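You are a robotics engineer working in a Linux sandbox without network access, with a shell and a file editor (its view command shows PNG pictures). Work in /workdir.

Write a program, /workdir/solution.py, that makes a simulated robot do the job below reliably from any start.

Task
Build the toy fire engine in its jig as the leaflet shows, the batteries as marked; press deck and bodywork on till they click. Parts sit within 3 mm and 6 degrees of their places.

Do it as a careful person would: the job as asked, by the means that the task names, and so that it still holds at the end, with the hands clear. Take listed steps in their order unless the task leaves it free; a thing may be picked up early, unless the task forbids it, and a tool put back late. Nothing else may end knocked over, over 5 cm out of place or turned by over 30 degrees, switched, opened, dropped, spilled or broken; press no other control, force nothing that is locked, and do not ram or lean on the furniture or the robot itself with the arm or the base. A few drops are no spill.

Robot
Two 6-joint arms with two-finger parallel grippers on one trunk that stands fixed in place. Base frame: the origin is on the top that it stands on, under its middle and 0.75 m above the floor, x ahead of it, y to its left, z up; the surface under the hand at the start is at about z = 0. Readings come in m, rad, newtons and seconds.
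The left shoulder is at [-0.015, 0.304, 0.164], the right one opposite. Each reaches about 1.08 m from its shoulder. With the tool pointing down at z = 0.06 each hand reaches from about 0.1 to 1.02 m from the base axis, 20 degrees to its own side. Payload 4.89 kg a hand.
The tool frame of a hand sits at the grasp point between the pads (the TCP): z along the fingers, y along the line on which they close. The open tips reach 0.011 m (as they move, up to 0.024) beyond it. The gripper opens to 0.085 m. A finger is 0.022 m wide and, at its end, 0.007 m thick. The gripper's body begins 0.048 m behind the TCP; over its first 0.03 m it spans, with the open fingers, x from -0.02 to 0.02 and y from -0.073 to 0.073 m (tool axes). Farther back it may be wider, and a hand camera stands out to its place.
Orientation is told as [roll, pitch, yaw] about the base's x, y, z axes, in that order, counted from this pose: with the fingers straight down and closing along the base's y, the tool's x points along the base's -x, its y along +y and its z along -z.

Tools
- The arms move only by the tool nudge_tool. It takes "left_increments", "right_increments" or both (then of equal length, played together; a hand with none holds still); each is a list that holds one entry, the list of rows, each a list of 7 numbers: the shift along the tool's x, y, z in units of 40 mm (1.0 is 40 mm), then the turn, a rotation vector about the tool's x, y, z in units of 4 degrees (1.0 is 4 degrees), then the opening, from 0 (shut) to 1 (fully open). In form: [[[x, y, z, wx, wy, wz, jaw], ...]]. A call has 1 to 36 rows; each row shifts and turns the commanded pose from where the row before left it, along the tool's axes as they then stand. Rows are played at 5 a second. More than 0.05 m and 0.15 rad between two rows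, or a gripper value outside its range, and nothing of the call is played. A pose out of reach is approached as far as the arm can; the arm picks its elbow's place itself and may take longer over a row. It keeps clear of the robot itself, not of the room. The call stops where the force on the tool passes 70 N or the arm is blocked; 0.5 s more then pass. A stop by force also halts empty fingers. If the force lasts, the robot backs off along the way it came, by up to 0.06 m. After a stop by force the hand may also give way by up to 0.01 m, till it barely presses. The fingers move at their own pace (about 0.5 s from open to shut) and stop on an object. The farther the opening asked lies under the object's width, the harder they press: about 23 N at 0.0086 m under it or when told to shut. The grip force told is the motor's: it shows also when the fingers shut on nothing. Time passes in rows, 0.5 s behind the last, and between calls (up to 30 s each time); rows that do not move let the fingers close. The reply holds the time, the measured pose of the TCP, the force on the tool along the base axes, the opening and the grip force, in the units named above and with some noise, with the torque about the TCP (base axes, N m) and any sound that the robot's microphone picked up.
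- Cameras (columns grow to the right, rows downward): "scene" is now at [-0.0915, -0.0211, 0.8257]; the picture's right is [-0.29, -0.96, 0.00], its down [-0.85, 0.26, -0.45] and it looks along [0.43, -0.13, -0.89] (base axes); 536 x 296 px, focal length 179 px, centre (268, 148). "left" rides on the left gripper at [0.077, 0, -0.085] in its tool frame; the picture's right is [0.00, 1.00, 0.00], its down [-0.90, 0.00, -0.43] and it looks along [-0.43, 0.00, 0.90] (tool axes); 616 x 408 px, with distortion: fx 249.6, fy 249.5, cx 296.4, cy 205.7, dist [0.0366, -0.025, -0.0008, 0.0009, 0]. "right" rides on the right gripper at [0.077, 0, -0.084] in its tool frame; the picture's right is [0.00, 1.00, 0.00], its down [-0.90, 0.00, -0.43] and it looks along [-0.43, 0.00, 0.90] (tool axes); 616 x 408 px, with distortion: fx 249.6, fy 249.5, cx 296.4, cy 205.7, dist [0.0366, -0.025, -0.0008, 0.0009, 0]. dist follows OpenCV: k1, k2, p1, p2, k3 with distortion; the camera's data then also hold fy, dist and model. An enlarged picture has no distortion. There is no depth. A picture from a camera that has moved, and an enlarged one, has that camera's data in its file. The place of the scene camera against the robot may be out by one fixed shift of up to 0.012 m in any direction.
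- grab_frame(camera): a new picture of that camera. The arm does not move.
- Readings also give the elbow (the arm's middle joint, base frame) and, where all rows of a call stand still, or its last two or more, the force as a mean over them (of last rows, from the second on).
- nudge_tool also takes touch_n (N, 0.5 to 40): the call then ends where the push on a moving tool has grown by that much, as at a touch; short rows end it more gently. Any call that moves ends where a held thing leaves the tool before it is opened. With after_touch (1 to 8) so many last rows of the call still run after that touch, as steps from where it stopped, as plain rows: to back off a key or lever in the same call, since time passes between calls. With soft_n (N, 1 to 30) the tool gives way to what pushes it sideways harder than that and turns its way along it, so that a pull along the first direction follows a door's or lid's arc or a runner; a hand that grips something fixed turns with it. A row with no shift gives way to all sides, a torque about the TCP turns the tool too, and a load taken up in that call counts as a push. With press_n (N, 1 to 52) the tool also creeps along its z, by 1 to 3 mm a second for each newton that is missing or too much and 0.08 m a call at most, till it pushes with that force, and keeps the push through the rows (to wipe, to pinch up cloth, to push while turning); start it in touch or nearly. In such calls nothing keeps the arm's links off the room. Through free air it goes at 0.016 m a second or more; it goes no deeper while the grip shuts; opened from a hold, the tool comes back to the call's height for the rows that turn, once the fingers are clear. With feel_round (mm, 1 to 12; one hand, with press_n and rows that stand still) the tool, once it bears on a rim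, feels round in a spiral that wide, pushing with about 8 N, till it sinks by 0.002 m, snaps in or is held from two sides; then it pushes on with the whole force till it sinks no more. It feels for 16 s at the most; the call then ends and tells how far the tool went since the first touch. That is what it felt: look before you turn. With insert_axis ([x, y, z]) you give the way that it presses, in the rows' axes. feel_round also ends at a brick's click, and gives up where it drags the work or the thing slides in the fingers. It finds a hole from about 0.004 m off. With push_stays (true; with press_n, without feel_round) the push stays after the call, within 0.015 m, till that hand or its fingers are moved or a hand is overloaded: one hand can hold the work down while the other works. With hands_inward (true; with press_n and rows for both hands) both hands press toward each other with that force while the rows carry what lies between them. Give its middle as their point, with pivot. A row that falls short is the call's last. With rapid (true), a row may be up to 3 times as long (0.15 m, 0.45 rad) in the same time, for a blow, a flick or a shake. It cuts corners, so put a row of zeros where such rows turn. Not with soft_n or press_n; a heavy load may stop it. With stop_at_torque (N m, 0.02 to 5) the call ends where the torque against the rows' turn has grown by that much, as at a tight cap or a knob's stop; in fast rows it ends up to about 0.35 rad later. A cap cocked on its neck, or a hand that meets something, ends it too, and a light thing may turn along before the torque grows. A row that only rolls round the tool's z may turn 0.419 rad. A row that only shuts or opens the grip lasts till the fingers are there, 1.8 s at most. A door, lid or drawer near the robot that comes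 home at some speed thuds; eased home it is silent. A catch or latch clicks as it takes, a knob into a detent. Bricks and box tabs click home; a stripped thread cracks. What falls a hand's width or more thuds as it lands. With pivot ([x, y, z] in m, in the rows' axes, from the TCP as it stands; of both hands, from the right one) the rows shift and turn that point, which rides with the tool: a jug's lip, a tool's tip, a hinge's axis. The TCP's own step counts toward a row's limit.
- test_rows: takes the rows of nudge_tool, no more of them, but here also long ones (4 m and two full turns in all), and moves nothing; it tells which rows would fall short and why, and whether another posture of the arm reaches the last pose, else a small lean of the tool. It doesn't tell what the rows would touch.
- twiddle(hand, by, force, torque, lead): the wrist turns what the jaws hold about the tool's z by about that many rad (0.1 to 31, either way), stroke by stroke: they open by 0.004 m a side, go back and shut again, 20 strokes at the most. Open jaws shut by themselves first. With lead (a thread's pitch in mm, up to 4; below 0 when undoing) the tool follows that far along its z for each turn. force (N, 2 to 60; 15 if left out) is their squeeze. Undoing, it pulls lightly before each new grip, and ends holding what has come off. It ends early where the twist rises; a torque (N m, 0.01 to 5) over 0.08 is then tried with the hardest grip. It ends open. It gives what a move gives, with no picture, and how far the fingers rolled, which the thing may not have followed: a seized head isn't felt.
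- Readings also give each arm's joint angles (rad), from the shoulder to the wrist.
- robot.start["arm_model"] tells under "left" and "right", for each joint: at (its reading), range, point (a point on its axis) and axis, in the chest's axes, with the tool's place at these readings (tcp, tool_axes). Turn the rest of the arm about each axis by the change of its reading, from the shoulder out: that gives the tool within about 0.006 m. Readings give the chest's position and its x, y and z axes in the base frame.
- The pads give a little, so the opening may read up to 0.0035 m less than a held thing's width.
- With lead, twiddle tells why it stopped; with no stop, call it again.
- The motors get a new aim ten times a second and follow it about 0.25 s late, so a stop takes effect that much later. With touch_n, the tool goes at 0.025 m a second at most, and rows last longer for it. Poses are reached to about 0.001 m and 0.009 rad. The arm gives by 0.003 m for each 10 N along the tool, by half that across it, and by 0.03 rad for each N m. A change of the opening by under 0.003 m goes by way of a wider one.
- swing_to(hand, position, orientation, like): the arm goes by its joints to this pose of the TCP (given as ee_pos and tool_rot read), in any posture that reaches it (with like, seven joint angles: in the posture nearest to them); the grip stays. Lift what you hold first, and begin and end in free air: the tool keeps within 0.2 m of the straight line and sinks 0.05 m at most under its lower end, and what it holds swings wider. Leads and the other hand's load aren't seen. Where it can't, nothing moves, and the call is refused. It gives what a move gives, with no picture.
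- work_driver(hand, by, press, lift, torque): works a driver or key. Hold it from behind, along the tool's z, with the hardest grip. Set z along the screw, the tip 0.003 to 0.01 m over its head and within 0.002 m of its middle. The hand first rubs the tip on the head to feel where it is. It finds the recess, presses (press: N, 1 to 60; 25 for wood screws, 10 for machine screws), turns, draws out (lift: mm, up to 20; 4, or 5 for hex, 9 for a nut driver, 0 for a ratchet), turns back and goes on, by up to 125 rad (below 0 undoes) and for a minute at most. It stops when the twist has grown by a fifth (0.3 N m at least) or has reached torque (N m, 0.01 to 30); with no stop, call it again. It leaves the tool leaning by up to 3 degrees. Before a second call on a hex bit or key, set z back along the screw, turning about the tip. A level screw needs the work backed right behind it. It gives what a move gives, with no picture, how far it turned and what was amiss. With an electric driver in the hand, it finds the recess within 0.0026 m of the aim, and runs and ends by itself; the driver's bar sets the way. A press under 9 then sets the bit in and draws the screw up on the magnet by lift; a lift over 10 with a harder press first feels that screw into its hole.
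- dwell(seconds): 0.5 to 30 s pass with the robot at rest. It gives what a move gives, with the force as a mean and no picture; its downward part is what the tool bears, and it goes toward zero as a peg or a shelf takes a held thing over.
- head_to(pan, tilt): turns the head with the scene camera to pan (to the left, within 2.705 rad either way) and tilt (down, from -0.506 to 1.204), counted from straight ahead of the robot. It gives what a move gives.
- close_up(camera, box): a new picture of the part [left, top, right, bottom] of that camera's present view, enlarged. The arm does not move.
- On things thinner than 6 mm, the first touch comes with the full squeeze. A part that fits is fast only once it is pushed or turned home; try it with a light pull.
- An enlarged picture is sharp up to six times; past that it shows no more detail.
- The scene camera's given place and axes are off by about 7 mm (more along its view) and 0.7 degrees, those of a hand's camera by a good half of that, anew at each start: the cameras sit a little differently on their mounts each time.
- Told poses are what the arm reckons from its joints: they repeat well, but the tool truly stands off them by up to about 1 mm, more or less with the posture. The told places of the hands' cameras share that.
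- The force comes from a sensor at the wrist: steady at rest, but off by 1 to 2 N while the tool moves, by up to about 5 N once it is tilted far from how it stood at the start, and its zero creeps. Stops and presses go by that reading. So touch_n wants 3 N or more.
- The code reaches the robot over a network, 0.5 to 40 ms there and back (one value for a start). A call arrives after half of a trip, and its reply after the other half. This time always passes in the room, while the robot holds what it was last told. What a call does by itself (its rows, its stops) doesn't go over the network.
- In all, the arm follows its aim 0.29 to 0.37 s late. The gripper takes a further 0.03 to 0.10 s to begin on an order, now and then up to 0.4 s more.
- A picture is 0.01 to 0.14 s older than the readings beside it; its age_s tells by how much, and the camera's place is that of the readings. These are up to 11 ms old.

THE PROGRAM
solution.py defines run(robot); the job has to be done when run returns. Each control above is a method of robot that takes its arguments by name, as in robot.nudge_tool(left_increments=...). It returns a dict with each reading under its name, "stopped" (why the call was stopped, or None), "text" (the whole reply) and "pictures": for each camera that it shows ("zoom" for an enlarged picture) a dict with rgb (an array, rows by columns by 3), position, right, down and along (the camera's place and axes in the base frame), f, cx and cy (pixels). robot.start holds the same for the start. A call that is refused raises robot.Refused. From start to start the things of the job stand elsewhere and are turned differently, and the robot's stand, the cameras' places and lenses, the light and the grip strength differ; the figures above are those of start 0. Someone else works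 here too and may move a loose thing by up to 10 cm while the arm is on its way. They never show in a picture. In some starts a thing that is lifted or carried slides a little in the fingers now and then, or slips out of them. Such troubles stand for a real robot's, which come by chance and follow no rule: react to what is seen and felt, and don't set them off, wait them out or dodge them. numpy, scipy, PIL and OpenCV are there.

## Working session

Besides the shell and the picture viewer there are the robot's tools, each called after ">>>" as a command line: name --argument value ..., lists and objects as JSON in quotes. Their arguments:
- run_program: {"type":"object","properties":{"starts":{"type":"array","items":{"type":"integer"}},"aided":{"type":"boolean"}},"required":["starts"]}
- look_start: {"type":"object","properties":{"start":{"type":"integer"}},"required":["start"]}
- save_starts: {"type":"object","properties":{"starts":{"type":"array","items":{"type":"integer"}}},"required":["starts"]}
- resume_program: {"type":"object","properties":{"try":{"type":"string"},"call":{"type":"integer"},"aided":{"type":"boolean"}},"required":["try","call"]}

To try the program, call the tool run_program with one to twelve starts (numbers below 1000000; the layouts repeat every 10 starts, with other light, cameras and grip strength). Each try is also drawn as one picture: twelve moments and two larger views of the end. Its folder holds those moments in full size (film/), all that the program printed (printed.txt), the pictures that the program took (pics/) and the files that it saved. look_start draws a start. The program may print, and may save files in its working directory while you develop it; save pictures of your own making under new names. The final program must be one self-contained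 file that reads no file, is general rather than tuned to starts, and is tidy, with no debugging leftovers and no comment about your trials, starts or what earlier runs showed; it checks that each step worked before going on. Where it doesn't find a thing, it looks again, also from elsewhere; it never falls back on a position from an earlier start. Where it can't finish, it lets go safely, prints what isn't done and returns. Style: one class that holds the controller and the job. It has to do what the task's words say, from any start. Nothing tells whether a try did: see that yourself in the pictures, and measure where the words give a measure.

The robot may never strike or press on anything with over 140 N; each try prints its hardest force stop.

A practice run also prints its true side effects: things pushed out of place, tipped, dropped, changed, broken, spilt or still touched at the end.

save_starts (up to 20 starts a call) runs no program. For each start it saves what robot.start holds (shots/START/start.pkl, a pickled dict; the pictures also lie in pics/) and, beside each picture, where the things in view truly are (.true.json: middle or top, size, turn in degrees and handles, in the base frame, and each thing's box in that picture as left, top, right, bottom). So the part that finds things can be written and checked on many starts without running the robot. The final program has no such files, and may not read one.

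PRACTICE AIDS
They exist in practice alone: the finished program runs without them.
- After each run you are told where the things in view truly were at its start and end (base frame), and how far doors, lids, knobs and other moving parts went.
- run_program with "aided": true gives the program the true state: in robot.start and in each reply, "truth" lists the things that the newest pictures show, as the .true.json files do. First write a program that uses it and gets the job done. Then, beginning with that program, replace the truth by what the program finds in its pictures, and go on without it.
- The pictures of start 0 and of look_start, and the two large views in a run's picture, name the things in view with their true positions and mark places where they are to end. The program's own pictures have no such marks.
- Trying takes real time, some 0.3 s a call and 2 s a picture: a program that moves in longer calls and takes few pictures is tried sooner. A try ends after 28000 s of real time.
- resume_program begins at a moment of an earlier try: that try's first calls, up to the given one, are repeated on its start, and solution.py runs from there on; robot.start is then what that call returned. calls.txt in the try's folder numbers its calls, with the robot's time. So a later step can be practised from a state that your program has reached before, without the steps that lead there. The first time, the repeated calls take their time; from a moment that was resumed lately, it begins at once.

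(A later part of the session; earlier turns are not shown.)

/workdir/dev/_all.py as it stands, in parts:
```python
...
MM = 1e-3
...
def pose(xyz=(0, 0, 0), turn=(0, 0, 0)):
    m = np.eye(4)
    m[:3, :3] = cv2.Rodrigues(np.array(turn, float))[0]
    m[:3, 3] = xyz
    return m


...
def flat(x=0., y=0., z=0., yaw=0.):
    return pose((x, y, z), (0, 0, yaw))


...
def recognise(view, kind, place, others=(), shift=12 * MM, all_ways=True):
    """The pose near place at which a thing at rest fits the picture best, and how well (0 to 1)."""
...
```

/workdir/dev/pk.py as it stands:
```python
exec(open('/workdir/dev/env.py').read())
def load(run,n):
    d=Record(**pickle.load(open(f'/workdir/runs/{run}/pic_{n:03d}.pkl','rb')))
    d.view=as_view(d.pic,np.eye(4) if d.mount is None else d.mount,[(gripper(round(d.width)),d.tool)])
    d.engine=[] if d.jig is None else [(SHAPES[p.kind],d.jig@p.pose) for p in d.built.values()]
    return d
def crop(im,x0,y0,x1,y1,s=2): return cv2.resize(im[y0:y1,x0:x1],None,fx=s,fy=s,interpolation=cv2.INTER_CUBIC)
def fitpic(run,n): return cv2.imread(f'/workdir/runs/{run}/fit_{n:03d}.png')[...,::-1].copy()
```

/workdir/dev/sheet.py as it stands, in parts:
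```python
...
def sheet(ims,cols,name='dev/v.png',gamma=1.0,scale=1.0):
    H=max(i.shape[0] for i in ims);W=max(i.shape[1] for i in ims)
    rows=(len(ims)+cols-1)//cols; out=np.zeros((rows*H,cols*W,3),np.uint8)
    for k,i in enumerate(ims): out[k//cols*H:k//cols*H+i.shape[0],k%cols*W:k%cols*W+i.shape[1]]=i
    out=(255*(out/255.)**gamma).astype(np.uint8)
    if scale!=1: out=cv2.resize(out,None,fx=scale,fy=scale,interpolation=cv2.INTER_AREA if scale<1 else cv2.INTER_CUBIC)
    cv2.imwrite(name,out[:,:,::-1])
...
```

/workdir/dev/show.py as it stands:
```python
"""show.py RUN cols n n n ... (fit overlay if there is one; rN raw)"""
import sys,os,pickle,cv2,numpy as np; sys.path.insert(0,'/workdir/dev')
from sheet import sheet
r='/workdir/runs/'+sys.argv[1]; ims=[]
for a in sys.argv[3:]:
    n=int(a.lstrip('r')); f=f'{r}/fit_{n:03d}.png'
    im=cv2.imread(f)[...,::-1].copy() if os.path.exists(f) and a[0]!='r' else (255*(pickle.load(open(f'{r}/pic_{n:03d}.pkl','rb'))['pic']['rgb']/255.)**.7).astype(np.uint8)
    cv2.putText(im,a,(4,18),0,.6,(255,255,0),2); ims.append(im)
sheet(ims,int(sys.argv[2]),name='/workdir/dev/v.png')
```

View /workdir/runs/014_start5/film.png

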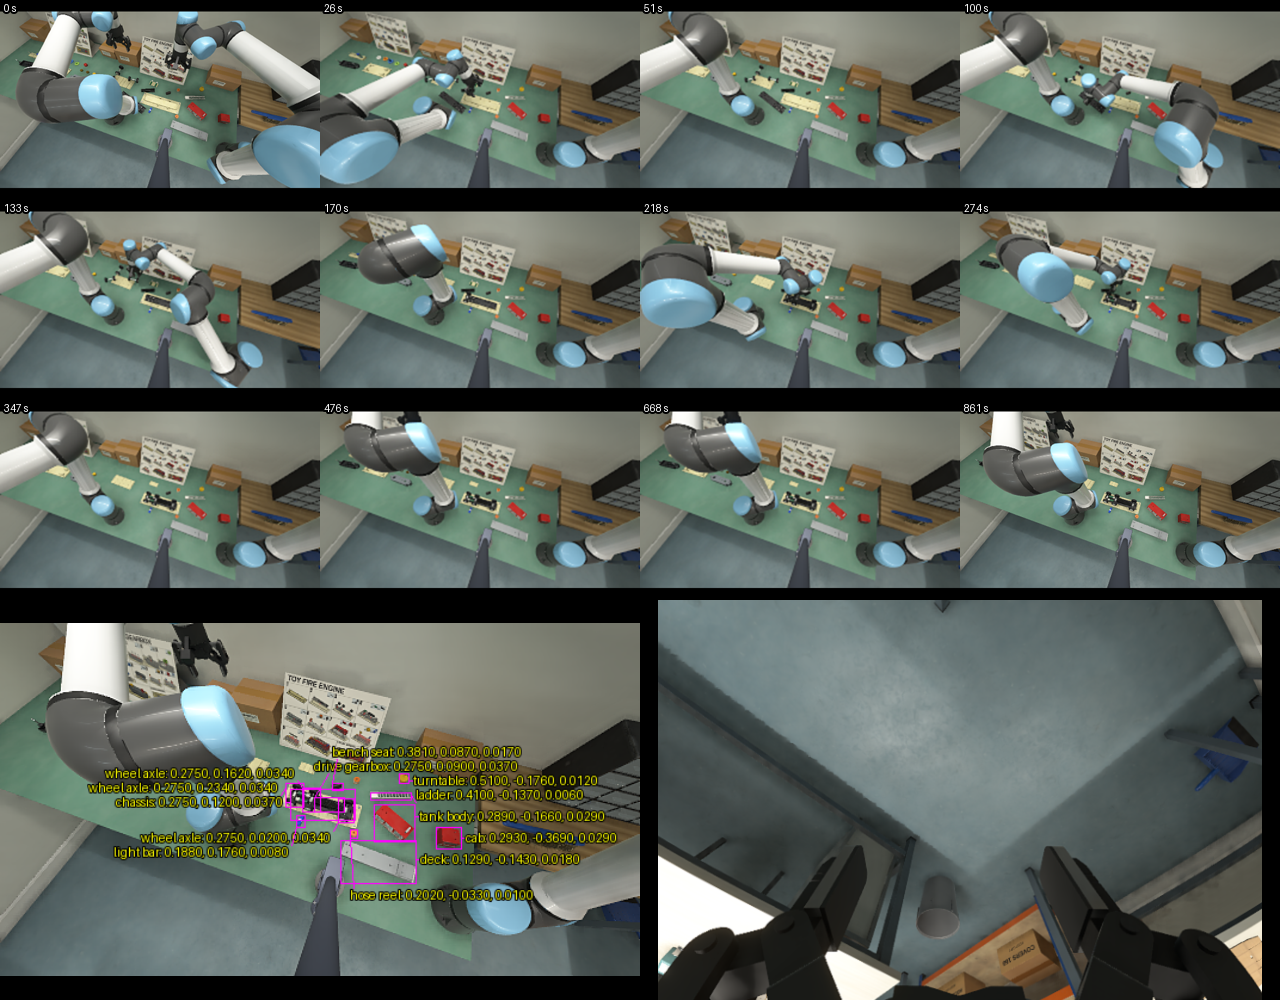

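```bash
cd /workdir; sed -n 255,345p runs/014_start5/log.txt | cut -c1-220; cat dev/env.py; cat dev/sheet.py
```

```text
   fit 179 engine d [0.3, -0.6, -0.3] [0.0, -0.0, 0.1] q 0.52
   fit 182 engine d [0.7, -0.8, 0.3] [0.0, 0.0, -0.0] q 0.48
   fit 179 182 battery d [-0.3, -0.5, 0.1] [0.2, -1.2, 0.4] q 0.66
   TRUE seated battery [-1.0, -0.0, 0.0] yaw -0.2 tilt 9
== gearbox (call 182, t 266, wall 350)
  PICK gearbox left cost 3.3 lean 20 room 4.7 at (349.8,257.4,-0.1 y109.9) goal (274.5,91.6,26.0 y-90.1)
184 t273.2 nudge l 28  (360.6,227.8,95.8 y-70.1) F [1.0, -0.1, 0.5] w42.0 g0 
185 close_up left
   rec 185 gearbox (349.8,257.4,-0.1 y109.9) -> (349.1,257.5,-0.0 y108.8) q 0.45
   TRUE loose gearbox [-0.4, 0.3, 0.3] yaw 0.2 tilt 0
187 t274.4 nudge l 2  (359.6,227.7,56.4 y-71.1) F [1.3, -0.1, 0.6] w42.0 g0 
188 t276.1 nudge l 2 {'touch_n': 4} (359.0,227.6,33.8 y-71.1) F [0.8, 0.0, 0.9] w42.0 g0 
189 t277.4 nudge l 1  (359.0,227.5,34.0 y-71.1) F [0.8, -0.1, 1.0] w26.0 g32 
191 t283.8 nudge l 29  (274.5,123.4,78.0 y89.9) F [-0.5, 0.3, 0.0] w26.0 g32 
192 close_up left
   fit 192 gearbox d [-0.6, 0.1, 0.0] [-0.0, 0.1, 0.0] q 0.29
   fit 192 gearbox d [0.3, 0.5, 1.3] [-0.0, 6.3, -0.0] q 0.42
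   fit 192 engine d [0.3, -0.5, -0.3] [0.0, 0.0, -0.0] q 0.57
slid gearbox 192 [1.2, -0.5, 4.1] [0.0, -6.3, -0.0]
   TRUE held gearbox [-0.8, -0.6, 0.3] yaw 0.1 tilt 1
193 t285.6 nudge l 2 {'touch_n': 6} (274.9,120.7,68.5 y89.9) F [0.1, 0.6, 0.5] w26.0 g32 
  NOTE gearbox entry [0.3, 0.1, 9.5] F [0.1, 0.6, 0.5]
194 t286.7 nudge l 7 {'touch_n': 5} (275.2,120.3,68.8 y89.8) F [0.1, 0.0, 0.3] w26.0 g32 stopped in row 3 (left hand): TOUCH
  NOTE gearbox down [0.6, -0.3, 9.8] F [0.1, 0.0, 0.3]
195 t288.8 nudge l 9 {'touch_n': 10} (275.0,120.5,60.3 y90.1) F [0.3, 0.5, 1.8] w26.0 g32 stopped in row 8 (left hand): TOUCH
  NOTE gearbox down [0.4, -0.1, 1.3] F [0.3, 0.5, 1.8]
196 t289.9 nudge l 1  (274.5,121.2,60.3 y90.0) F [0.1, 0.3, 0.2] w30.8 g0 
197 t291.1 nudge l 3  (274.7,120.7,101.2 y90.0) F [0.0, 0.3, -0.2] w30.8 g0 
199 t292.6 nudge l 4  (273.9,86.5,132.0 y90.1) F [0.3, 0.4, 0.0] w85.2 g0 
200 close_up left
202 t294.7 nudge l 7  (309.0,124.1,119.9 y90.0) F [-0.3, 0.6, -0.5] w85.2 g0 
203 close_up left
   fit 200 engine d [0.0, -0.3, -0.1] [0.0, 0.0, 0.2] q 0.51
   fit 203 engine d [0.5, -0.5, -0.1] [0.0, 0.0, 0.2] q 0.54
   fit 200 203 gearbox d [1.1, 1.4, 3.2] [-2.6, 1.2, -0.8] q 0.41
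   TRUE seated gearbox [1.6, 0.5, 0.3] yaw 0.1 tilt 0
check failed gearbox 203
205 t299.6 nudge l 17  (307.5,-8.9,269.5 y-0.1) F [1.0, 0.7, -0.5] w85.2 g0 
206 grab_frame left
208 t301.7 nudge l 6  (216.7,91.0,270.0 y-0.0) F [1.3, 0.0, -0.3] w85.2 g0 
209 grab_frame left
211 t303.9 nudge l 6  (306.5,191.2,270.3 y-0.0) F [0.9, 0.4, -0.4] w85.2 g0 
212 grab_frame left
  identify gearbox []
214 t309.7 nudge l 15  (547.8,-156.2,106.8 y-2.1) F [0.5, 0.5, 0.3] w85.2 g0 
215 close_up left
217 t314.6 nudge l 20  (517.6,-175.9,107.7 y83.5) F [-0.4, 0.0, 0.9] w85.2 g0 
218 close_up left
220 t318.7 nudge l 17  (569.8,-175.7,106.4 y88.3) F [0.7, 0.5, -0.2] w85.2 g0 
221 close_up left
223 t320.8 nudge l 4  (542.1,-156.4,142.8 y90.9) F [0.6, 0.0, -0.3] w85.2 g0 
224 close_up left
226 t322.8 nudge l 7  (489.3,-156.7,142.9 y85.9) F [0.1, 0.1, 0.5] w85.2 g0 
227 close_up left
229 t324.9 nudge l 7  (491.9,-106.8,125.7 y90.4) F [-1.1, 0.0, 0.9] w85.2 g0 
230 close_up left
NOT found gearbox 212 [([0.275, 0.09, 0.037], 0)]
232 t331.5 nudge l 26  (361.7,599.7,360.2 y0.2) F [0.9, 0.0, -0.6] w85.2 g0 
233 grab_frame left
235 t334.0 nudge l 8  (361.9,360.5,359.4 y0.1) F [1.4, 0.9, -0.3] w85.2 g0 
236 grab_frame left
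238 t336.6 nudge l 8  (362.0,119.8,360.9 y0.1) F [1.2, 0.5, -0.4] w85.2 g0 
239 grab_frame left
241 t339.1 nudge l 8  (361.6,-120.1,361.0 y-0.2) F [1.3, 0.6, -0.2] w85.2 g0 
242 grab_frame left
243 t347.1 nudge l 31  (-249.3,704.3,359.4 y137.5) F [0.6, 0.0, 0.3] w85.2 g0 
245 t353.2 nudge r 27  (361.0,-357.9,360.0 y0.3) F [1.2, -0.1, 1.7] w84.8 g0 
246 grab_frame right
  identify gearbox ['(551.8,203.8,-0.0 y72.1)']
248 t364.6 nudge r 17  (515.3,203.9,181.9 y0.2) F [0.7, -0.4, 0.8] w84.8 g0 
249 close_up right
250 t376.7 nudge r 34  (-252.6,-701.6,356.8 y-137.4) F [0.7, 0.7, 0.3] w84.8 g0 
252 t393.1 nudge l 31  (526.6,111.0,287.4 y135.3) F [0.3, 0.0, 0.4] w85.2 g0 
253 close_up left
255 t407.0 nudge l 7  (500.7,-56.5,307.9 y137.7) F [-1.0, 0.4, 1.1] w85.2 g0 
256 close_up left
258 t409.1 nudge l 8  (680.7,19.8,316.7 y134.4) F [-5.9, 1.1, -1.2] w85.2 g0 stopped in row 8 (left hand): the force on the tool passed its limit at 70 N (the readings are from after the stop); the commanded pose is now 
260 t410.1 nudge l 5  (684.4,12.4,319.0 y135.1) F [0.3, 0.4, 0.4] w85.2 g0 stopped in row 3 (left hand): the force on the tool passed its limit at 70 N (the readings are from after the stop); the commanded pose is now th
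262 t413.3 nudge l 31  (669.6,15.9,323.9 y76.5) F [-0.3, 1.1, -0.1] w85.2 g0 the left wrist leant on something, up to 30 N | stopped in row 12 (left hand): the force on the tool passed its limit at 70 N (the readings are
263 t420.2 nudge l 31  (-243.7,713.7,375.6 y136.8) F [0.9, 0.4, 0.5] w85.2 g0 
265 t428.4 nudge r 35  (644.9,-98.0,137.5 y-139.7) F [2.5, 0.4, 0.6] w84.8 g0 
266 close_up right
268 t432.6 nudge r 17  (611.1,-134.1,122.6 y-135.2) F [2.9, 1.0, 0.2] w84.8 g0 
269 close_up right
NOT found gearbox 246 [([0.275, 0.09, 0.037], 0)]
survey 269
271 t439.7 nudge r 28  (411.8,-359.6,361.0 y-0.1) F [1.3, -0.4, 1.4] w84.8 g0 
272 grab_frame right
274 t442.3 nudge r 8  (412.5,-119.7,360.8 y-0.2) F [1.1, -0.8, 1.7] w84.8 g0 
275 grab_frame right
277 t444.8 nudge r 8  (412.4,121.1,360.4 y-0.0) F [1.3, -0.2, 2.4] w84.8 g0 
import sys,pickle,glob,time; sys.path.insert(0,'/workdir/dev')
from sheet import sheet
_src=''.join(open(_f).read() for _f in sorted(glob.glob('/workdir/src/*.py'))); open('/workdir/dev/_all.py','w').write(_src); exec(compile(_src,'/workdir/dev/_all.py','exec'))
NAMES={'chassis':'chassis','wheel axle':'axle','drive gearbox':'gearbox','penlight battery':'battery','bench seat':'seat','hose reel':'reel','deck':'deck','cab':'cab','light bar':'lightbar','tank body':'tank','turntable':'turntable','ladder':'ladder'}
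def true_pose(t):
    k=NAMES[t['name']]; m=flat(t['centre'][0],t['centre'][1],{'battery':.005}.get(k,0),np.radians(t['yaw']))
    return k,(m@flat(-.003) if k=='deck' else m)
def draw(p,S,W,gamma=.7,scale=1,others=(),im=None,col=(255,0,255)):
    if im is None: im=(255*(p.rgb/255.)**gamma).astype(np.uint8); im=cv2.resize(im,None,fx=scale,fy=scale,interpolation=cv2.INTER_CUBIC)
    e=visible_edges(p,S,W,others,3/scale)
    for a in np.round((project(p,moved(W,e.points))+.5)*scale-.5).astype(int): im[a[1],a[0]]=col
    return im
import sys,pickle,cv2,numpy as np
def sheet(ims,cols,name='dev/v.png',gamma=1.0,scale=1.0):
    H=max(i.shape[0] for i in ims);W=max(i.shape[1] for i in ims)
    rows=(len(ims)+cols-1)//cols; out=np.zeros((rows*H,cols*W,3),np.uint8)
    for k,i in enumerate(ims): out[k//cols*H:k//cols*H+i.shape[0],k%cols*W:k%cols*W+i.shape[1]]=i
    out=(255*(out/255.)**gamma).astype(np.uint8)
    if scale!=1: out=cv2.resize(out,None,fx=scale,fy=scale,interpolation=cv2.INTER_AREA if scale<1 else cv2.INTER_CUBIC)
    cv2.imwrite(name,out[:,:,::-1])
if __name__=='__main__':
    P=pickle.load(open(sys.argv[1]+'/pics.pkl','rb')); idx=eval('['+sys.argv[2]+']')
    sheet([P[i]['rgb'] for i in idx],int(sys.argv[3]),gamma=float(sys.argv[4]) if len(sys.argv)>4 else 1,scale=float(sys.argv[5]) if len(sys.argv)>5 else 1)
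```

```bash
cd /workdir; for r in runs/013_start* runs/014_start*; do echo "--- $r"; cut -c1-170 $r/printed.txt | head -24; done
```

```text
--- runs/013_start0
slid gearbox 197 [0.8, 0.6, -0.7] [-0.1, 1.1, -0.1]
slid left reel 240 [-0.1, 2.9, -3.0] [2.7, -0.2, -0.0]
slid right reel 272 [-0.1, 2.0, -1.3] [2.5, 0.0, 0.0]
Traceback (most recent call last):
  File "solution.py", line 1781, in run
    else: b.build()
          ~~~~~~~^^
  File "solution.py", line 1643, in build
    all(self.put_on(step) for step in STEPS)
    ~~~^^^^^^^^^^^^^^^^^^^^^^^^^^^^^^^^^^^^^
  File "solution.py", line 1643, in <genexpr>
    all(self.put_on(step) for step in STEPS)
        ~~~~~~~~~~~^^^^^^
  File "solution.py", line 1772, in put_on
    return super().put_on(step)
           ~~~~~~~~~~~~~~^^^^^^
  File "solution.py", line 1628, in put_on
    if self.fit_in(plan) and self.finish(plan.part, clicks):
       ~~~~~~~~~~~^^^^^^
  File "solution.py", line 1584, in fit_in
    if not (self.pick(plan) and self.carry(plan)):
            ~~~~~~~~~^^^^^^
  File "solution.py", line 1720, in pick
    ok=super().pick(plan)
--- runs/013_start1
slid left reel 250 [-0.4, 3.5, -3.3] [2.3, -0.4, 0.0]
slid right reel 283 [-0.1, 1.9, -0.9] [3.2, 0.0, 0.0]
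pick failed lightbar 384
Traceback (most recent call last):
  File "solution.py", line 1781, in run
    else: b.build()
          ~~~~~~~^^
  File "solution.py", line 1643, in build
    all(self.put_on(step) for step in STEPS)
    ~~~^^^^^^^^^^^^^^^^^^^^^^^^^^^^^^^^^^^^^
  File "solution.py", line 1643, in <genexpr>
    all(self.put_on(step) for step in STEPS)
        ~~~~~~~~~~~^^^^^^
  File "solution.py", line 1772, in put_on
    return super().put_on(step)
           ~~~~~~~~~~~~~~^^^^^^
  File "solution.py", line 1628, in put_on
    if self.fit_in(plan) and self.finish(plan.part, clicks):
       ~~~~~~~~~~~^^^^^^
  File "solution.py", line 1584, in fit_in
    if not (self.pick(plan) and self.carry(plan)):
            ~~~~~~~~~^^^^^^
  File "solution.py", line 1720, in pick
    ok=super().pick(plan)
--- runs/013_start3
Traceback (most recent call last):
  File "solution.py", line 1781, in run
    else: b.build()
          ~~~~~~~^^
  File "solution.py", line 1643, in build
    all(self.put_on(step) for step in STEPS)
    ~~~^^^^^^^^^^^^^^^^^^^^^^^^^^^^^^^^^^^^^
  File "solution.py", line 1643, in <genexpr>
    all(self.put_on(step) for step in STEPS)
        ~~~~~~~~~~~^^^^^^
  File "solution.py", line 1772, in put_on
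    return super().put_on(step)
           ~~~~~~~~~~~~~~^^^^^^
  File "solution.py", line 1628, in put_on
    if self.fit_in(plan) and self.finish(plan.part, clicks):
       ~~~~~~~~~~~^^^^^^
  File "solution.py", line 1584, in fit_in
    if not (self.pick(plan) and self.carry(plan)):
            ~~~~~~~~~^^^^^^
  File "solution.py", line 1720, in pick
    ok=super().pick(plan)
  File "solution.py", line 1397, in pick
    self.find_again(part)
    ~~~~~~~~~~~~~~~^^^^^^
--- runs/013_start4
pick failed ladder 38
slid front axle 121 [0.4, -0.2, -6.4] [0.4, 0.0, -0.3]
Traceback (most recent call last):
  File "solution.py", line 1781, in run
    else: b.build()
          ~~~~~~~^^
  File "solution.py", line 1643, in build
    all(self.put_on(step) for step in STEPS)
    ~~~^^^^^^^^^^^^^^^^^^^^^^^^^^^^^^^^^^^^^
  File "solution.py", line 1643, in <genexpr>
    all(self.put_on(step) for step in STEPS)
        ~~~~~~~~~~~^^^^^^
  File "solution.py", line 1772, in put_on
    return super().put_on(step)
           ~~~~~~~~~~~~~~^^^^^^
  File "solution.py", line 1628, in put_on
    if self.fit_in(plan) and self.finish(plan.part, clicks):
       ~~~~~~~~~~~^^^^^^
  File "solution.py", line 1584, in fit_in
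    if not (self.pick(plan) and self.carry(plan)):
                                ~~~~~~~~~~^^^^^^
  File "solution.py", line 1726, in carry
    ok=super().carry(plan); CUR.drop=False
  File "solution.py", line 1437, in carry
--- runs/014_start0
slid front axle 117 [0.5, 0.5, -7.4] [0.4, 0.0, 0.1]
found tank 308 (375.2,-593.1,0.0 y86.0) up [0.0, 0.0, 1.0] err [-0.0, 0.0, -0.0] yaw 86.0 tilt 0
carry failed tank 317 stopped in row 8 (right hand): the held 
The fire engine is built.
calls 419 t 575.2 wall 872
--- runs/014_start1
found deck 239 (167.4,-687.5,21.8 y127.1) up [-0.0, 0.0, -1.0] err [-0.0, -0.0, 14.0] yaw -53.0 tilt 0
carry failed deck 248 stopped in row 9 (right hand): the held 
survey 248
found turntable 403 (354.1,-269.5,21.7 y157.4) up [-0.24, 0.44, -0.87] err [1.0, -0.0, -0.0] yaw -30.0 tilt 150
carry failed turntable 412 stopped in row 17 (right hand): the held
survey 412
found turntable 439 (349.1,-273.3,9.7 y-9.8) up [-0.33, -0.38, 0.87] err [-4.0, -3.0, -9.0] yaw -30.0 tilt 150
pick failed turntable 448
put back turntable 478
put back turntable 512
put back turntable 546
found turntable 562 (355.7,-265.8,21.5 y46.5) up [0.49, 0.12, -0.86] err [0.0, 0.0, -0.0] yaw -31.0 tilt 150
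pick failed turntable 571
survey 571
found turntable 598 (355.7,-265.6,21.2 y156.2) up [-0.24, 0.44, -0.86] err [0.0, 0.0, 0.0] yaw -31.0 tilt 150
pick failed turntable 607
survey 607
Not put on: turntable, lightbar, ladder
calls 624 t 857.8 wall 1150
--- runs/014_start3
pick failed axle 114
slid lightbar 379 [1.7, 0.4, -0.5] [-0.2, -14.1, -0.2]
pressed lightbar True 395
The fire engine is built.
calls 423 t 589.1 wall 849
--- runs/014_start4
pick failed ladder 38
carry failed battery 143 stopped in row 9 (right hand): the force
slid tank 312 [1.1, -0.0, -1.4] [-0.1, -1.1, -0.1]
The fire engine is built.
calls 404 t 547.8 wall 843
--- runs/014_start5
slid gearbox 192 [1.2, -0.5, 4.1] [0.0, -6.3, -0.0]
check failed gearbox 203
NOT found gearbox 212 [([0.275, 0.09, 0.037], 0)]
NOT found gearbox 246 [([0.275, 0.09, 0.037], 0)]
survey 269
survey 285
survey 301
survey 317
survey 333
survey 349
survey 365
survey 381
survey 397
Not put on: gearbox, deck, left reel, right reel, seat, tank, cab, turntable, lightbar, ladder
calls 415 t 861.1 wall 1412
--- runs/014_start6
found gearbox 182 (358.2,-167.9,1.3 y-81.9) up [0.01, 0.15, 0.99] err [-2.0, 0.0, -1.0] yaw -82.0 tilt 0
pick failed gearbox 191
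The fire engine is built.
calls 410 t 553.1 wall 841
--- runs/014_start7
slid rear axle 89 [0.2, 0.2, -7.3] [0.4, 0.0, -0.1]
found battery 205 (503.9,-466.0,0.0 y88.1) up [0.0, 0.0, 1.0] err [0.0, -0.0, -0.0] yaw 88.0 tilt 42
pick failed battery 211
survey 211
found reel 342 (519.6,-728.6,0.0 y-3.2) up [0.0, -0.0, 1.0] err [0.0, -0.0, 0.0] yaw 24.0 tilt 0
carry failed reel 351 stopped in row 11 (right hand): the held
pick failed reel 351
pick failed reel 351
pick failed reel 351
pick failed reel 351
pick failed reel 351
pick failed reel 351
slid cab 421 [0.3, 0.1, -3.7] [-0.0, -0.7, -0.1]
pick failed turntable 434
slid turntable 444 [0.1, -0.1, 1.9] [0.0, -1.7, 0.1]
slid ladder 485 [-0.6, -0.2, -4.1] [-0.0, 3.8, -0.1]
The fire engine is built.
calls 497 t 751.7 wall 1004
--- runs/014_start9
pick failed chassis 49
pick failed seat 269
check failed ladder 392
NOT found ladder 401 [([0.275, -0.605, 0.121], 3)]
NOT found ladder 434 [([0.275, -0.605, 0.121], 3)]
survey 443
NOT found ladder 473 [([0.275, -0.605, 0.121], 3)]
survey 491
NOT found ladder 521 [([0.275, -0.605, 0.121], 3)]
survey 539
NOT found ladder 566 [([0.275, -0.605, 0.121], 3)]
survey 584
NOT found ladder 614 [([0.275, -0.605, 0.121], 3)]
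survey 623
NOT found ladder 653 [([0.275, -0.605, 0.121], 3)]
survey 662
NOT found ladder 692 [([0.275, -0.605, 0.121], 3)]
survey 701
NOT found ladder 731 [([0.275, -0.605, 0.121], 3)]
survey 740
NOT found ladder 770 [([0.275, -0.605, 0.121], 3)]
survey 788
NOT found ladder 818 [([0.275, -0.605, 0.121], 3)]
Not put on: ladder
```

```bash
cd /workdir; export OMP_NUM_THREADS=1 OPENBLAS_NUM_THREADS=1; python dev/show.py 014_start5 2 185 192 200 203
```

```text
(no output)
```

View /workdir/dev/v.png

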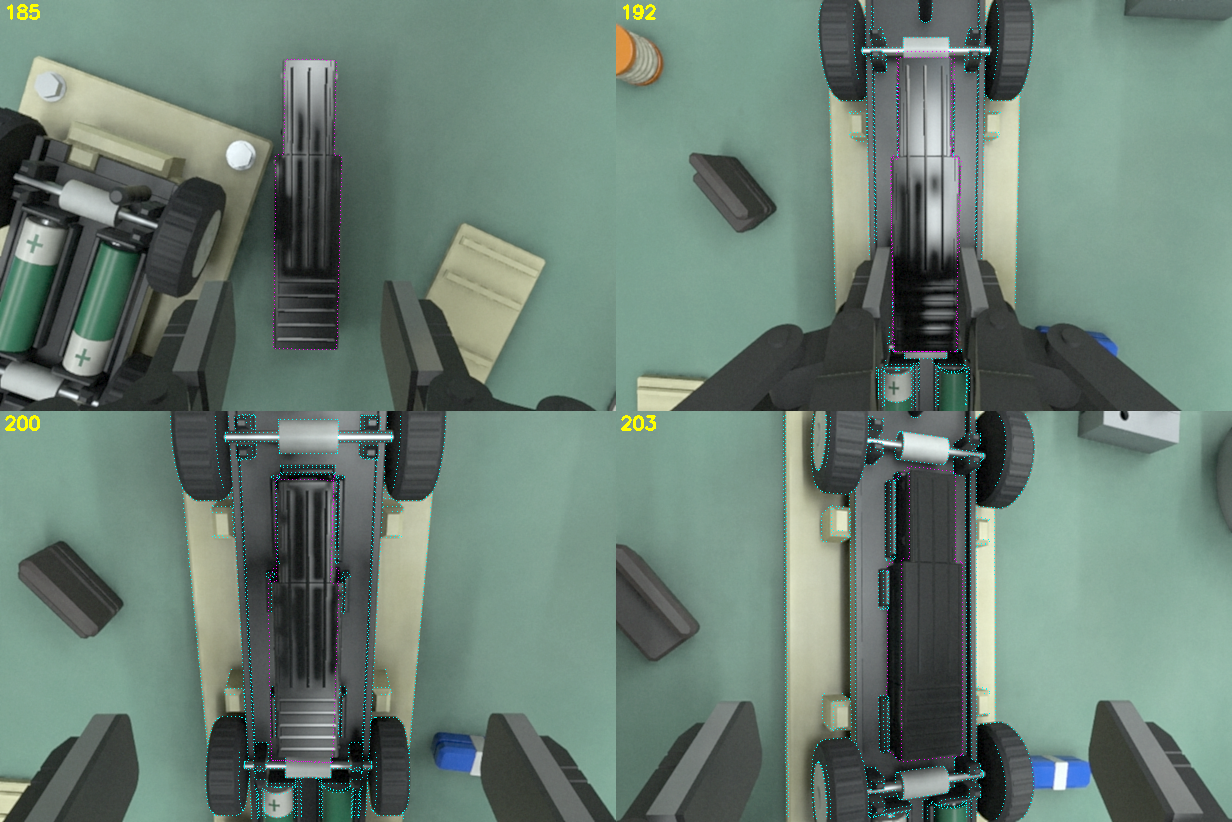

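```bash
cd /workdir; f(){ awk -v a=$2 -v b=$3 '{n=$1+0; if(n>0)c=n; if(c>=a&&c<=b)print}' runs/$1/log.txt | cut -c1-190; echo; }; grep -n "ladder" runs/014_start9/log.txt | head -14 | cut -c1-170; f 014_start9 44 50; f 014_start9 264 270; f 014_start7 285 294; f 014_start7 349 358
```

```text
40:  identify ladder ['(492.9,-858.9,0.0 y-145.6)']
422:   rec 294 ladder (492.9,-858.9,0.0 y-145.6) -> (493.6,-859.6,0.1 y-145.4) q 0.67
534:== ladder (call 371, t 523, wall 802)
535:  PICK ladder right cost 0.6 lean 0 room 6.0 at (493.6,-859.6,0.1 y-145.4) goal (275.1,-591.4,110.0 y-89.8)
538:   rec 374 ladder (493.6,-859.6,0.1 y-145.4) -> (493.9,-858.7,0.3 y-145.3) q 0.63
539:   TRUE loose ladder [13.2, -0.2, -0.4] yaw 0.3 tilt 0
545:   fit 381 ladder d [-0.2, -0.4, -0.0] [0.0, 0.1, 0.0] q 0.57
546:   fit 381 ladder d [-0.2, -0.2, 0.2] [-0.0, -0.1, 0.2] q 0.57
548:   TRUE held ladder [-13.8, 0.1, -0.8] yaw -0.1 tilt 0
550:  NOTE ladder entry [-0.3, -0.2, 10.5] F [-0.8, -0.1, 0.4]
552:  NOTE ladder down [0.1, -0.9, 6.3] F [-1.1, -1.3, 1.8]
554:  NOTE ladder down [0.1, -0.6, 2.3] F [-0.3, -0.4, 2.6]
563:   fit 389 392 ladder d [1.6, 0.2, 4.1] [-0.5, -3.2, 0.0] q 0.61
564:   TRUE seated ladder [13.6, -0.1, 4.9] yaw 0.8 tilt 3
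45 t85.5 nudge l 6  (280.8,-452.0,144.2 y-4.2) F [0.1, -0.2, 0.0] w85.1 g0 
46 close_up left
   fit 46 engine d [-0.3, -0.8, 3.9] [-0.1, 0.1, 0.0] q 0.58
48 t90.8 nudge l 22  (252.3,-424.2,197.4 y85.6) F [0.3, -1.6, 0.1] w85.1 g0 
49 close_up left
   fit 49 engine d [-1.1, -0.3, 4.0] [-0.4, 0.1, 0.3] q 0.63
  calibrate left True [-0.6, 0.3, 6.0] [0.19, -0.08, -0.19] (275.1,-580.4,0.0 y-90.2)
pick failed chassis 49
  PICK chassis left cost 0.6 lean 0 room 6.0 at (96.1,-224.0,0.0 y-150.2) goal (168.0,-126.0,0.0 y-90.0)

265 t379.8 nudge r 7  (268.1,-443.9,153.9 y-2.6) F [-1.4, 0.2, -0.2] w85.1 g0 
266 close_up right
   fit 263 engine d [0.1, -0.6, 0.6] [0.0, -0.0, 0.2] q 0.55
   fit 266 engine d [0.0, -0.5, 0.6] [0.0, 0.0, 0.1] q 0.49
   fit 263 266 reel d [0.1, 0.4, 0.4] [0.4, 0.1, 0.1] q 0.61
   TRUE seated reel [0.3, -1.5, 0.2] yaw 32.2 tilt 0
== seat (call 266, t 380, wall 560)
  PICK seat right cost 0.1 lean 0 room 6.0 at (510.6,-290.9,0.0 y-21.4) goal (274.6,-669.0,58.3 y-90.3)
268 t384.2 nudge r 12  (510.2,-290.1,91.9 y-21.2) F [-1.0, 0.0, 0.9] w55.9 g0 
269 close_up right
   rec 269 seat (510.6,-290.9,0.0 y-21.4) -> (511.6,-290.3,0.3 y158.4) q 0.55
   TRUE loose seat [0.7, -0.0, 0.2] yaw 0.6 tilt 0
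pick failed seat 269
  PICK seat right cost 0.8 lean 0 room 6.0 at (511.6,-290.3,0.3 y158.4) goal (274.6,-669.0,58.3 y-90.3)

285 t459.3 nudge r 10  (121.1,-698.4,89.5 y-90.0) F [-0.5, 0.2, 0.6] w72.5 g0 
286 close_up right
   rec 286 deck (121.0,-726.8,0.0 y89.9) -> (120.1,-726.5,0.3 y89.9) q 0.56
   rec 286 reel (207.4,-702.6,0.0 y0.0) -> (207.6,-704.0,0.0 y-0.0) q 0.53
   TRUE loose deck [-0.5, 0.1, 0.2] yaw 0.1 tilt 0
288 t460.7 nudge r 2  (120.3,-698.4,60.9 y-90.1) F [-0.1, 0.1, 0.9] w72.5 g0 
289 t463.1 nudge r 3 {'touch_n': 4} (120.1,-698.3,23.6 y-90.1) F [-0.8, -0.2, 0.9] w72.5 g0 
290 t464.0 nudge r 1  (120.3,-698.3,24.2 y-90.1) F [-0.4, 0.3, 0.2] w56.0 g18 stopped in row 1 (right hand): the force on the tool passed its limit at 70 N (the readings are from after the s
292 t471.1 nudge r 32  (275.0,-508.0,87.7 y89.8) F [-0.3, -0.3, -0.2] w56.0 g19 
293 close_up right
   fit 293 deck d [1.0, 0.1, -0.0] [-0.0, 0.0, -0.0] q 0.56
   fit 293 deck d [0.1, 0.1, 0.2] [-0.0, -0.1, -0.0] q 0.54
   fit 293 engine d [-0.2, 0.3, -0.1] [-0.0, 0.0, 0.0] q 0.71
   TRUE held deck [0.8, 0.1, -0.3] yaw 0.2 tilt 0
294 t473.1 nudge r 2 {'touch_n': 6} (275.2,-508.2,78.6 y89.8) F [-0.3, 0.1, -0.2] w56.0 g18 
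  NOTE deck entry [-0.3, 0.5, 23.8] F [-0.3, 0.1, -0.2]

350 t547.8 nudge r 31  (556.7,-761.4,92.0 y-85.3) F [-0.5, 0.6, 0.9] w85.1 g0 
351 close_up right
found reel 342 (519.6,-728.6,0.0 y-3.2) up [0.0, -0.0, 1.0] err [0.0, -0.0, 0.0] yaw 24.0 tilt 0
carry failed reel 351 stopped in row 11 (right hand): the held
  PICK reel right cost 1.8 lean 10 room 6.0 at (519.6,-728.6,0.0 y-3.2) goal (261.3,-369.7,52.0 y-90.3)
pick failed reel 351
  PICK reel right cost 1.9 lean 10 room 6.0 at (519.6,-728.6,0.0 y-3.2) goal (261.3,-369.7,52.0 y-90.3)
pick failed reel 351
  PICK reel right cost 2.1 lean 10 room 6.0 at (519.6,-728.6,0.0 y-3.2) goal (261.3,-369.7,52.0 y-90.3)
pick failed reel 351
  PICK reel right cost 2.9 lean 20 room 6.0 at (519.6,-728.6,0.0 y-3.2) goal (261.3,-369.7,52.0 y-90.3)
pick failed reel 351
  PICK reel right cost 3.0 lean 20 room 6.0 at (519.6,-728.6,0.0 y-3.2) goal (261.3,-369.7,52.0 y-90.3)
pick failed reel 351
  PICK reel right cost 3.1 lean 20 room 6.0 at (519.6,-728.6,0.0 y-3.2) goal (261.3,-369.7,52.0 y-90.3)
pick failed reel 351
  PICK reel right cost 3.9 lean 30 room 6.0 at (519.6,-728.6,0.0 y-3.2) goal (261.3,-369.7,52.0 y-90.3)
353 t561.0 nudge r 22  (514.3,-736.4,95.9 y-123.2) F [-1.2, -0.1, -0.6] w42.3 g0 
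354 close_up right
   rec 354 reel (519.6,-728.6,0.0 y-3.2) -> (519.8,-728.4,0.3 y-3.2) q 0.74
   TRUE loose reel [0.2, -0.6, -0.1] yaw 27.2 tilt 0
356 t562.2 nudge r 2  (514.0,-736.2,54.2 y-123.2) F [-1.3, -0.5, 0.1] w42.3 g0 
357 t564.1 nudge r 2 {'touch_n': 4} (514.4,-736.6,27.9 y-123.2) F [-0.9, -0.5, -0.3] w42.3 g0 
358 t565.2 nudge r 1  (514.4,-736.8,28.0 y-123.2) F [-1.5, -0.1, 2.3] w25.5 g17 
```

```bash
cd /workdir; f(){ awk -v a=$2 -v b=$3 '{n=$1+0; if(n>0)c=n; if(c>=a&&c<=b)print}' runs/$1/log.txt | cut -c1-190; echo; }; f 014_start4 134 144;  f 014_start3 109 115; f 014_start3 372 396; f 014_start6 173 177; f 014_start7 429 435; f 014_start4 33 39
```

```text
134 close_up right
   fit 134 chassis d [0.2, 0.1, 0.6] [-0.0, 0.0, -0.0] q 0.45
  marks True {'left battery': np.float32(0.273427), 'right battery': np.float32(-0.56139517)}
  PICK battery right cost 0.4 lean 0 room 6.0 at (459.7,-106.4,5.0 y-4.8) goal (289.8,-202.6,26.0 y-90.2)
136 t197.3 nudge r 17  (459.4,-106.3,94.0 y-4.8) F [-0.4, 0.1, 0.4] w30.1 g0 
137 close_up right
   rec 137 battery (459.7,-106.4,5.0 y-4.8) -> (460.5,-107.4,4.9 y-5.5) q 0.52
   rec 137 battery (455.2,-153.0,5.0 y-7.4) -> (456.1,-153.2,4.8 y-6.1) q 0.50
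   TRUE loose battery [-0.6, 0.4, 0.1] yaw -0.5 tilt 9
139 t198.5 nudge r 2  (460.3,-107.4,52.4 y-5.4) F [0.0, -0.1, 0.6] w30.1 g0 
140 t200.1 nudge r 2 {'touch_n': 4} (460.6,-107.6,33.1 y-5.3) F [-0.5, 0.4, 0.5] w30.1 g0 
141 t201.2 nudge r 1  (460.6,-107.6,33.1 y-5.3) F [-0.1, 0.3, 0.7] w13.9 g40 
142 t202.2 nudge r 1  (460.6,-107.6,33.0 y-5.3) F [0.0, 0.0, 0.6] w18.9 g0 
143 t203.7 nudge r 4  (460.8,-107.5,94.4 y-5.3) F [-0.1, 0.2, -0.1] w18.9 g0 
carry failed battery 143 stopped in row 9 (right hand): the force
  PICK battery right cost 0.5 lean 0 room 6.0 at (456.1,-153.2,4.8 y-6.1) goal (289.8,-202.6,26.0 y-90.2)

109 t173.9 nudge l 26  (521.4,444.1,95.0 y17.8) F [0.0, 0.1, 0.8] w30.0 g0 
110 close_up left
   rec 110 axle (509.7,478.3,-0.2 y17.9) -> (509.4,478.9,0.3 y18.1) q 0.61
   TRUE loose axle [-0.0, 1.2, 0.0] yaw -0.1 tilt 125
112 t175.1 nudge l 2  (521.5,444.0,77.2 y17.8) F [0.6, 0.0, -0.3] w30.0 g0 
113 t176.5 nudge l 2 {'touch_n': 4} (521.5,443.9,66.6 y17.8) F [-1.8, -0.6, 4.3] w30.0 g0 stopped in row 1 (left hand): TOUCH
114 t177.4 nudge l 1  (520.3,444.8,85.1 y18.3) F [0.1, 0.1, -0.2] w30.0 g0 
pick failed axle 114
  PICK axle left cost 0.9 lean 15 room 6.0 at (509.4,478.9,0.3 y18.1) goal (275.9,60.9,12.2 y-89.9)

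372 close_up right
   rec 372 lightbar (290.3,-168.4,-0.0 y84.8) -> (290.5,-167.0,0.1 y84.8) q 0.37
   TRUE loose lightbar [-0.0, 0.5, 0.3] yaw 0.2 tilt 0
374 t528.0 nudge r 2  (289.6,-167.1,44.3 y85.0) F [-0.2, -0.2, 0.9] w60.0 g0 
375 t529.6 nudge r 2 {'touch_n': 4} (290.1,-166.9,23.7 y85.0) F [-0.2, -0.5, 0.4] w60.0 g0 
376 t530.7 nudge r 1  (290.1,-166.9,23.7 y85.0) F [-0.2, -0.1, 0.6] w44.0 g40 
378 t533.2 nudge r 9  (275.3,-92.9,146.3 y89.8) F [0.1, -0.4, 0.0] w44.0 g40 
379 close_up right
   fit 379 lightbar d [-0.4, -0.4, 0.0] [0.0, 0.0, -0.0] q 0.39
   fit 379 lightbar d [-0.4, -0.4, -0.7] [0.2, 14.1, -0.2] q 0.51
   fit 379 engine d [-0.1, -0.5, -0.2] [0.0, 0.0, 0.0] q 0.60
slid lightbar 379 [1.7, 0.4, -0.5] [-0.2, -14.1, -0.2]
   TRUE held lightbar [-0.1, 0.2, -0.3] yaw -0.8 tilt 1
380 t535.5 nudge r 3 {'touch_n': 6} (275.5,-96.7,137.3 y89.9) F [-0.5, 0.2, -0.1] w44.0 g40 
  NOTE lightbar entry [0.6, 0.2, 9.6] F [-0.5, 0.2, -0.1]
381 t537.1 nudge r 7 {'touch_n': 5} (274.7,-97.7,132.0 y89.9) F [-0.2, -1.2, -0.3] w44.0 g40 stopped in row 5 (right hand): TOUCH
  NOTE lightbar down [-0.2, -0.8, 4.3] F [-0.2, -1.2, -0.3]
382 t538.7 nudge r 6 {'touch_n': 10} (274.8,-97.2,128.8 y90.1) F [-0.4, -0.5, 1.8] w44.0 g41 stopped in row 5 (right hand): TOUCH
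  NOTE lightbar down [-0.1, -0.3, 1.1] F [-0.4, -0.5, 1.8]
383 t540.0 nudge r 1  (274.8,-97.3,128.7 y90.1) F [-0.3, -0.1, 0.0] w49.2 g0 
384 t541.2 nudge r 3  (274.9,-97.2,170.6 y90.5) F [-0.1, -0.2, -0.6] w49.2 g0 
386 t542.9 nudge r 5  (276.0,-97.7,207.8 y90.4) F [-0.3, -0.3, 0.3] w85.2 g0 
387 close_up right
389 t545.1 nudge r 7  (240.7,-60.3,195.0 y90.1) F [-0.4, -0.1, 2.7] w85.2 g0 
390 close_up right
   fit 387 engine d [-0.8, -0.2, -0.1] [0.0, 0.0, -0.1] q 0.68
   fit 390 engine d [-0.5, -0.4, 0.1] [-0.0, 0.0, 0.2] q 0.51
   fit 387 390 lightbar d [0.2, 0.1, 1.4] [0.7, -1.3, 0.5] q 0.57
   TRUE seated lightbar [-1.2, -0.9, 1.4] yaw -0.2 tilt 0
392 t548.6 nudge r 7  (275.4,-93.0,176.3 y89.8) F [-0.3, 0.1, 0.6] w0.0 g35 
393 t549.5 nudge r 1  (275.7,-92.9,146.0 y89.8) F [-0.1, -0.2, 0.8] w0.0 g35 
394 t551.1 nudge r 16 {'touch_n': 10} (275.9,-92.7,143.3 y89.8) F [-0.8, -0.2, 1.8] w0.0 g34 heard: snap | stopped in row 5 (right hand): TOUCH
  NOTE lightbar press [0.2, 0.2, 7.0] F [-0.8, -0.2, 1.8]
395 t552.4 nudge r 3  (275.5,-93.0,175.9 y89.8) F [-0.3, -0.1, 0.3] w0.0 g36 
pressed lightbar True 395

173 close_up right
   rec 173 gearbox (356.4,-167.3,-0.1 y-81.6) -> (357.6,-170.3,-0.1 y-80.4) q 0.29
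   TRUE loose gearbox [0.5, -1.5, 0.4] yaw -0.4 tilt 0
175 t241.2 nudge r 17  (389.9,-267.6,270.4 y0.1) F [-1.1, -0.1, -0.1] w85.0 g0 
176 grab_frame right

430 t662.1 nudge r 7  (309.5,-612.1,164.4 y-90.2) F [-0.9, 1.0, 0.5] w85.1 g0 
431 close_up right
   fit 428 engine d [0.5, -0.1, -0.3] [0.0, 0.0, -0.0] q 0.66
   fit 431 engine d [-0.2, -0.4, -0.3] [0.0, 0.0, 0.0] q 0.46
   fit 428 431 cab d [-0.1, -0.2, 0.1] [-0.4, -0.1, -0.1] q 0.68
   TRUE seated cab [-0.3, 0.5, -0.2] yaw 0.3 tilt 0
== turntable (call 431, t 662, wall 899)
  PICK turntable right cost 0.6 lean 0 room 6.0 at (459.2,-747.3,0.0 y28.2) goal (275.7,-423.3,96.0 y-90.3)
433 t669.0 nudge r 24  (459.8,-747.3,92.7 y28.0) F [-0.4, -0.3, 1.2] w54.3 g0 
434 close_up right
   rec 434 turntable (459.2,-747.3,0.0 y28.2) -> (459.9,-747.3,-0.0 y68.7) q 0.56
   TRUE loose turntable [0.3, 0.0, 0.0] yaw 0.3 tilt 0
pick failed turntable 434
  PICK turntable right cost 0.8 lean 0 room 6.0 at (459.9,-747.3,-0.0 y68.7) goal (275.7,-423.3,96.0 y-90.3)

34 t43.5 nudge r 6  (363.1,104.3,348.3 y1.3) F [-0.3, 0.9, 0.7] w85.3 g0 
35 grab_frame right
  identify tank ['(86.9,-622.9,-0.0 y110.1)']
  identify deck ['(353.8,-628.7,0.0 y-84.0)']
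  identify chassis ['(179.0,112.0,-0.0 y78.7)']
  identify ladder ['(486.5,-384.0,0.0 y-90.5)']
  identify cab ['(414.3,-356.6,0.0 y37.1)']
  identify gearbox ['(160.7,-118.8,-0.0 y85.1)']
  identify axle ['(259.3,175.9,-0.3 y168.0)', '(375.3,-92.9,-0.5 y-3.1)', '(453.7,226.4,-0.2 y124.8)']
  identify battery ['(459.7,-106.4,5.0 y-4.8)', '(455.2,-153.0,5.0 y-7.4)']
  identify turntable ['(446.1,-712.8,-0.0 y-116.2)']
  identify reel ['(209.8,-263.5,0.0 y0.0)', '(459.7,16.7,-0.0 y0.0)']
  identify lightbar ['(384.1,-273.4,0.0 y80.8)']
  identify seat ['(468.5,-616.1,0.0 y168.6)']
== prepare (call 35, t 44, wall 91)
  PICK ladder right cost 4.1 lean 0 room 1.6 at (486.5,-384.0,0.0 y-90.5) goal (408.0,-486.0,0.0 y-60.0)
37 t68.0 nudge r 21  (487.0,-414.3,94.0 y-90.5) F [0.0, -0.2, 1.0] w42.5 g0 
38 close_up right
   rec 38 ladder (486.5,-384.0,0.0 y-90.5) -> (488.4,-384.2,0.2 y-90.2) q 0.61
   rec 38 cab (414.3,-356.6,0.0 y37.1) -> (413.9,-356.7,-0.1 y36.8) q 0.59
   TRUE loose ladder [-1.2, -0.4, -0.2] yaw 0.2 tilt 0
pick failed ladder 38
  PICK ladder right cost 5.3 lean 10 room 2.6 at (488.4,-384.2,0.2 y-90.2) goal (408.0,-486.0,0.0 y-60.0)
```

```bash
cd /workdir; export OMP_NUM_THREADS=1 OPENBLAS_NUM_THREADS=1; awk '{n=$1+0; if(n>0)c=n; if(c>=483&&c<=490)print}' runs/014_start7/log.txt | cut -c1-170; cat > /tmp/a.py <<'E'
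exec(open('/workdir/dev/pk.py').read())
d=load('014_start9',374); p=[q for q in d.loose if q.kind=='ladder'][0]
for dx in (-13,0,13,26):
    pl,q=recognise(d.view,'ladder',p.pose@flat(dx*MM),[],2*MM,False); print(dx,np.round((inv(p.pose)@pl)[:3,3]/MM,1),round(q,3))
sheet([fitpic('014_start9',374),fitpic('014_start9',381),fitpic('014_start3',110),fitpic('014_start3',379)],2,name='/workdir/dev/v.png')
E
python /tmp/a.py
```

```text
484 t734.7 nudge r 25  (275.0,-427.7,153.2 y-89.7) F [0.1, -0.1, 0.2] w26.0 g20 the right upper arm leant on something, up to 7 N | hardest press of base, trunk or arm so
485 close_up right
   fit 485 ladder d [0.2, -0.1, -0.0] [-0.0, 0.2, -0.0] q 0.32
   fit 485 ladder d [-0.1, -0.1, 0.1] [-0.0, 3.8, -0.1] q 0.58
   fit 485 engine d [1.0, 0.2, -0.0] [-0.0, 0.0, -0.1] q 0.51
slid ladder 485 [-0.6, -0.2, -4.1] [-0.0, 3.8, -0.1]
   TRUE held ladder [-0.2, -0.3, -4.9] yaw -0.3 tilt 4
486 t737.0 nudge r 2 {'touch_n': 6} (275.4,-427.1,144.5 y-89.7) F [0.1, -0.3, 0.7] w26.0 g20 hardest press of base, trunk or arm so far: 32 N
  NOTE ladder entry [-0.5, 0.4, 9.3] F [0.1, -0.3, 0.7]
487 t739.0 nudge r 7 {'touch_n': 5} (275.8,-427.4,135.8 y-89.7) F [-0.4, -0.3, 1.7] w26.0 g20 heard: snap, pop, snap | hardest press of base, trunk or arm so far: 32 N | 
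  NOTE ladder down [-0.1, 0.1, 0.6] F [-0.4, -0.3, 1.7]
488 t740.2 nudge r 1  (275.8,-427.4,135.8 y-89.7) F [-0.4, -0.2, 0.9] w30.8 g0 hardest press of base, trunk or arm so far: 32 N
489 t741.5 nudge r 3  (275.7,-427.2,177.9 y-89.7) F [-0.2, 0.1, 0.0] w30.8 g0 hardest press of base, trunk or arm so far: 32 N
-13 [-13.8  -0.6   0.1] 0.579
0 [-0.8 -0.6  0.2] 0.628
13 [12.2 -0.6  0.2] 0.725
26 [25.2 -0.6  0.2] 0.677
```

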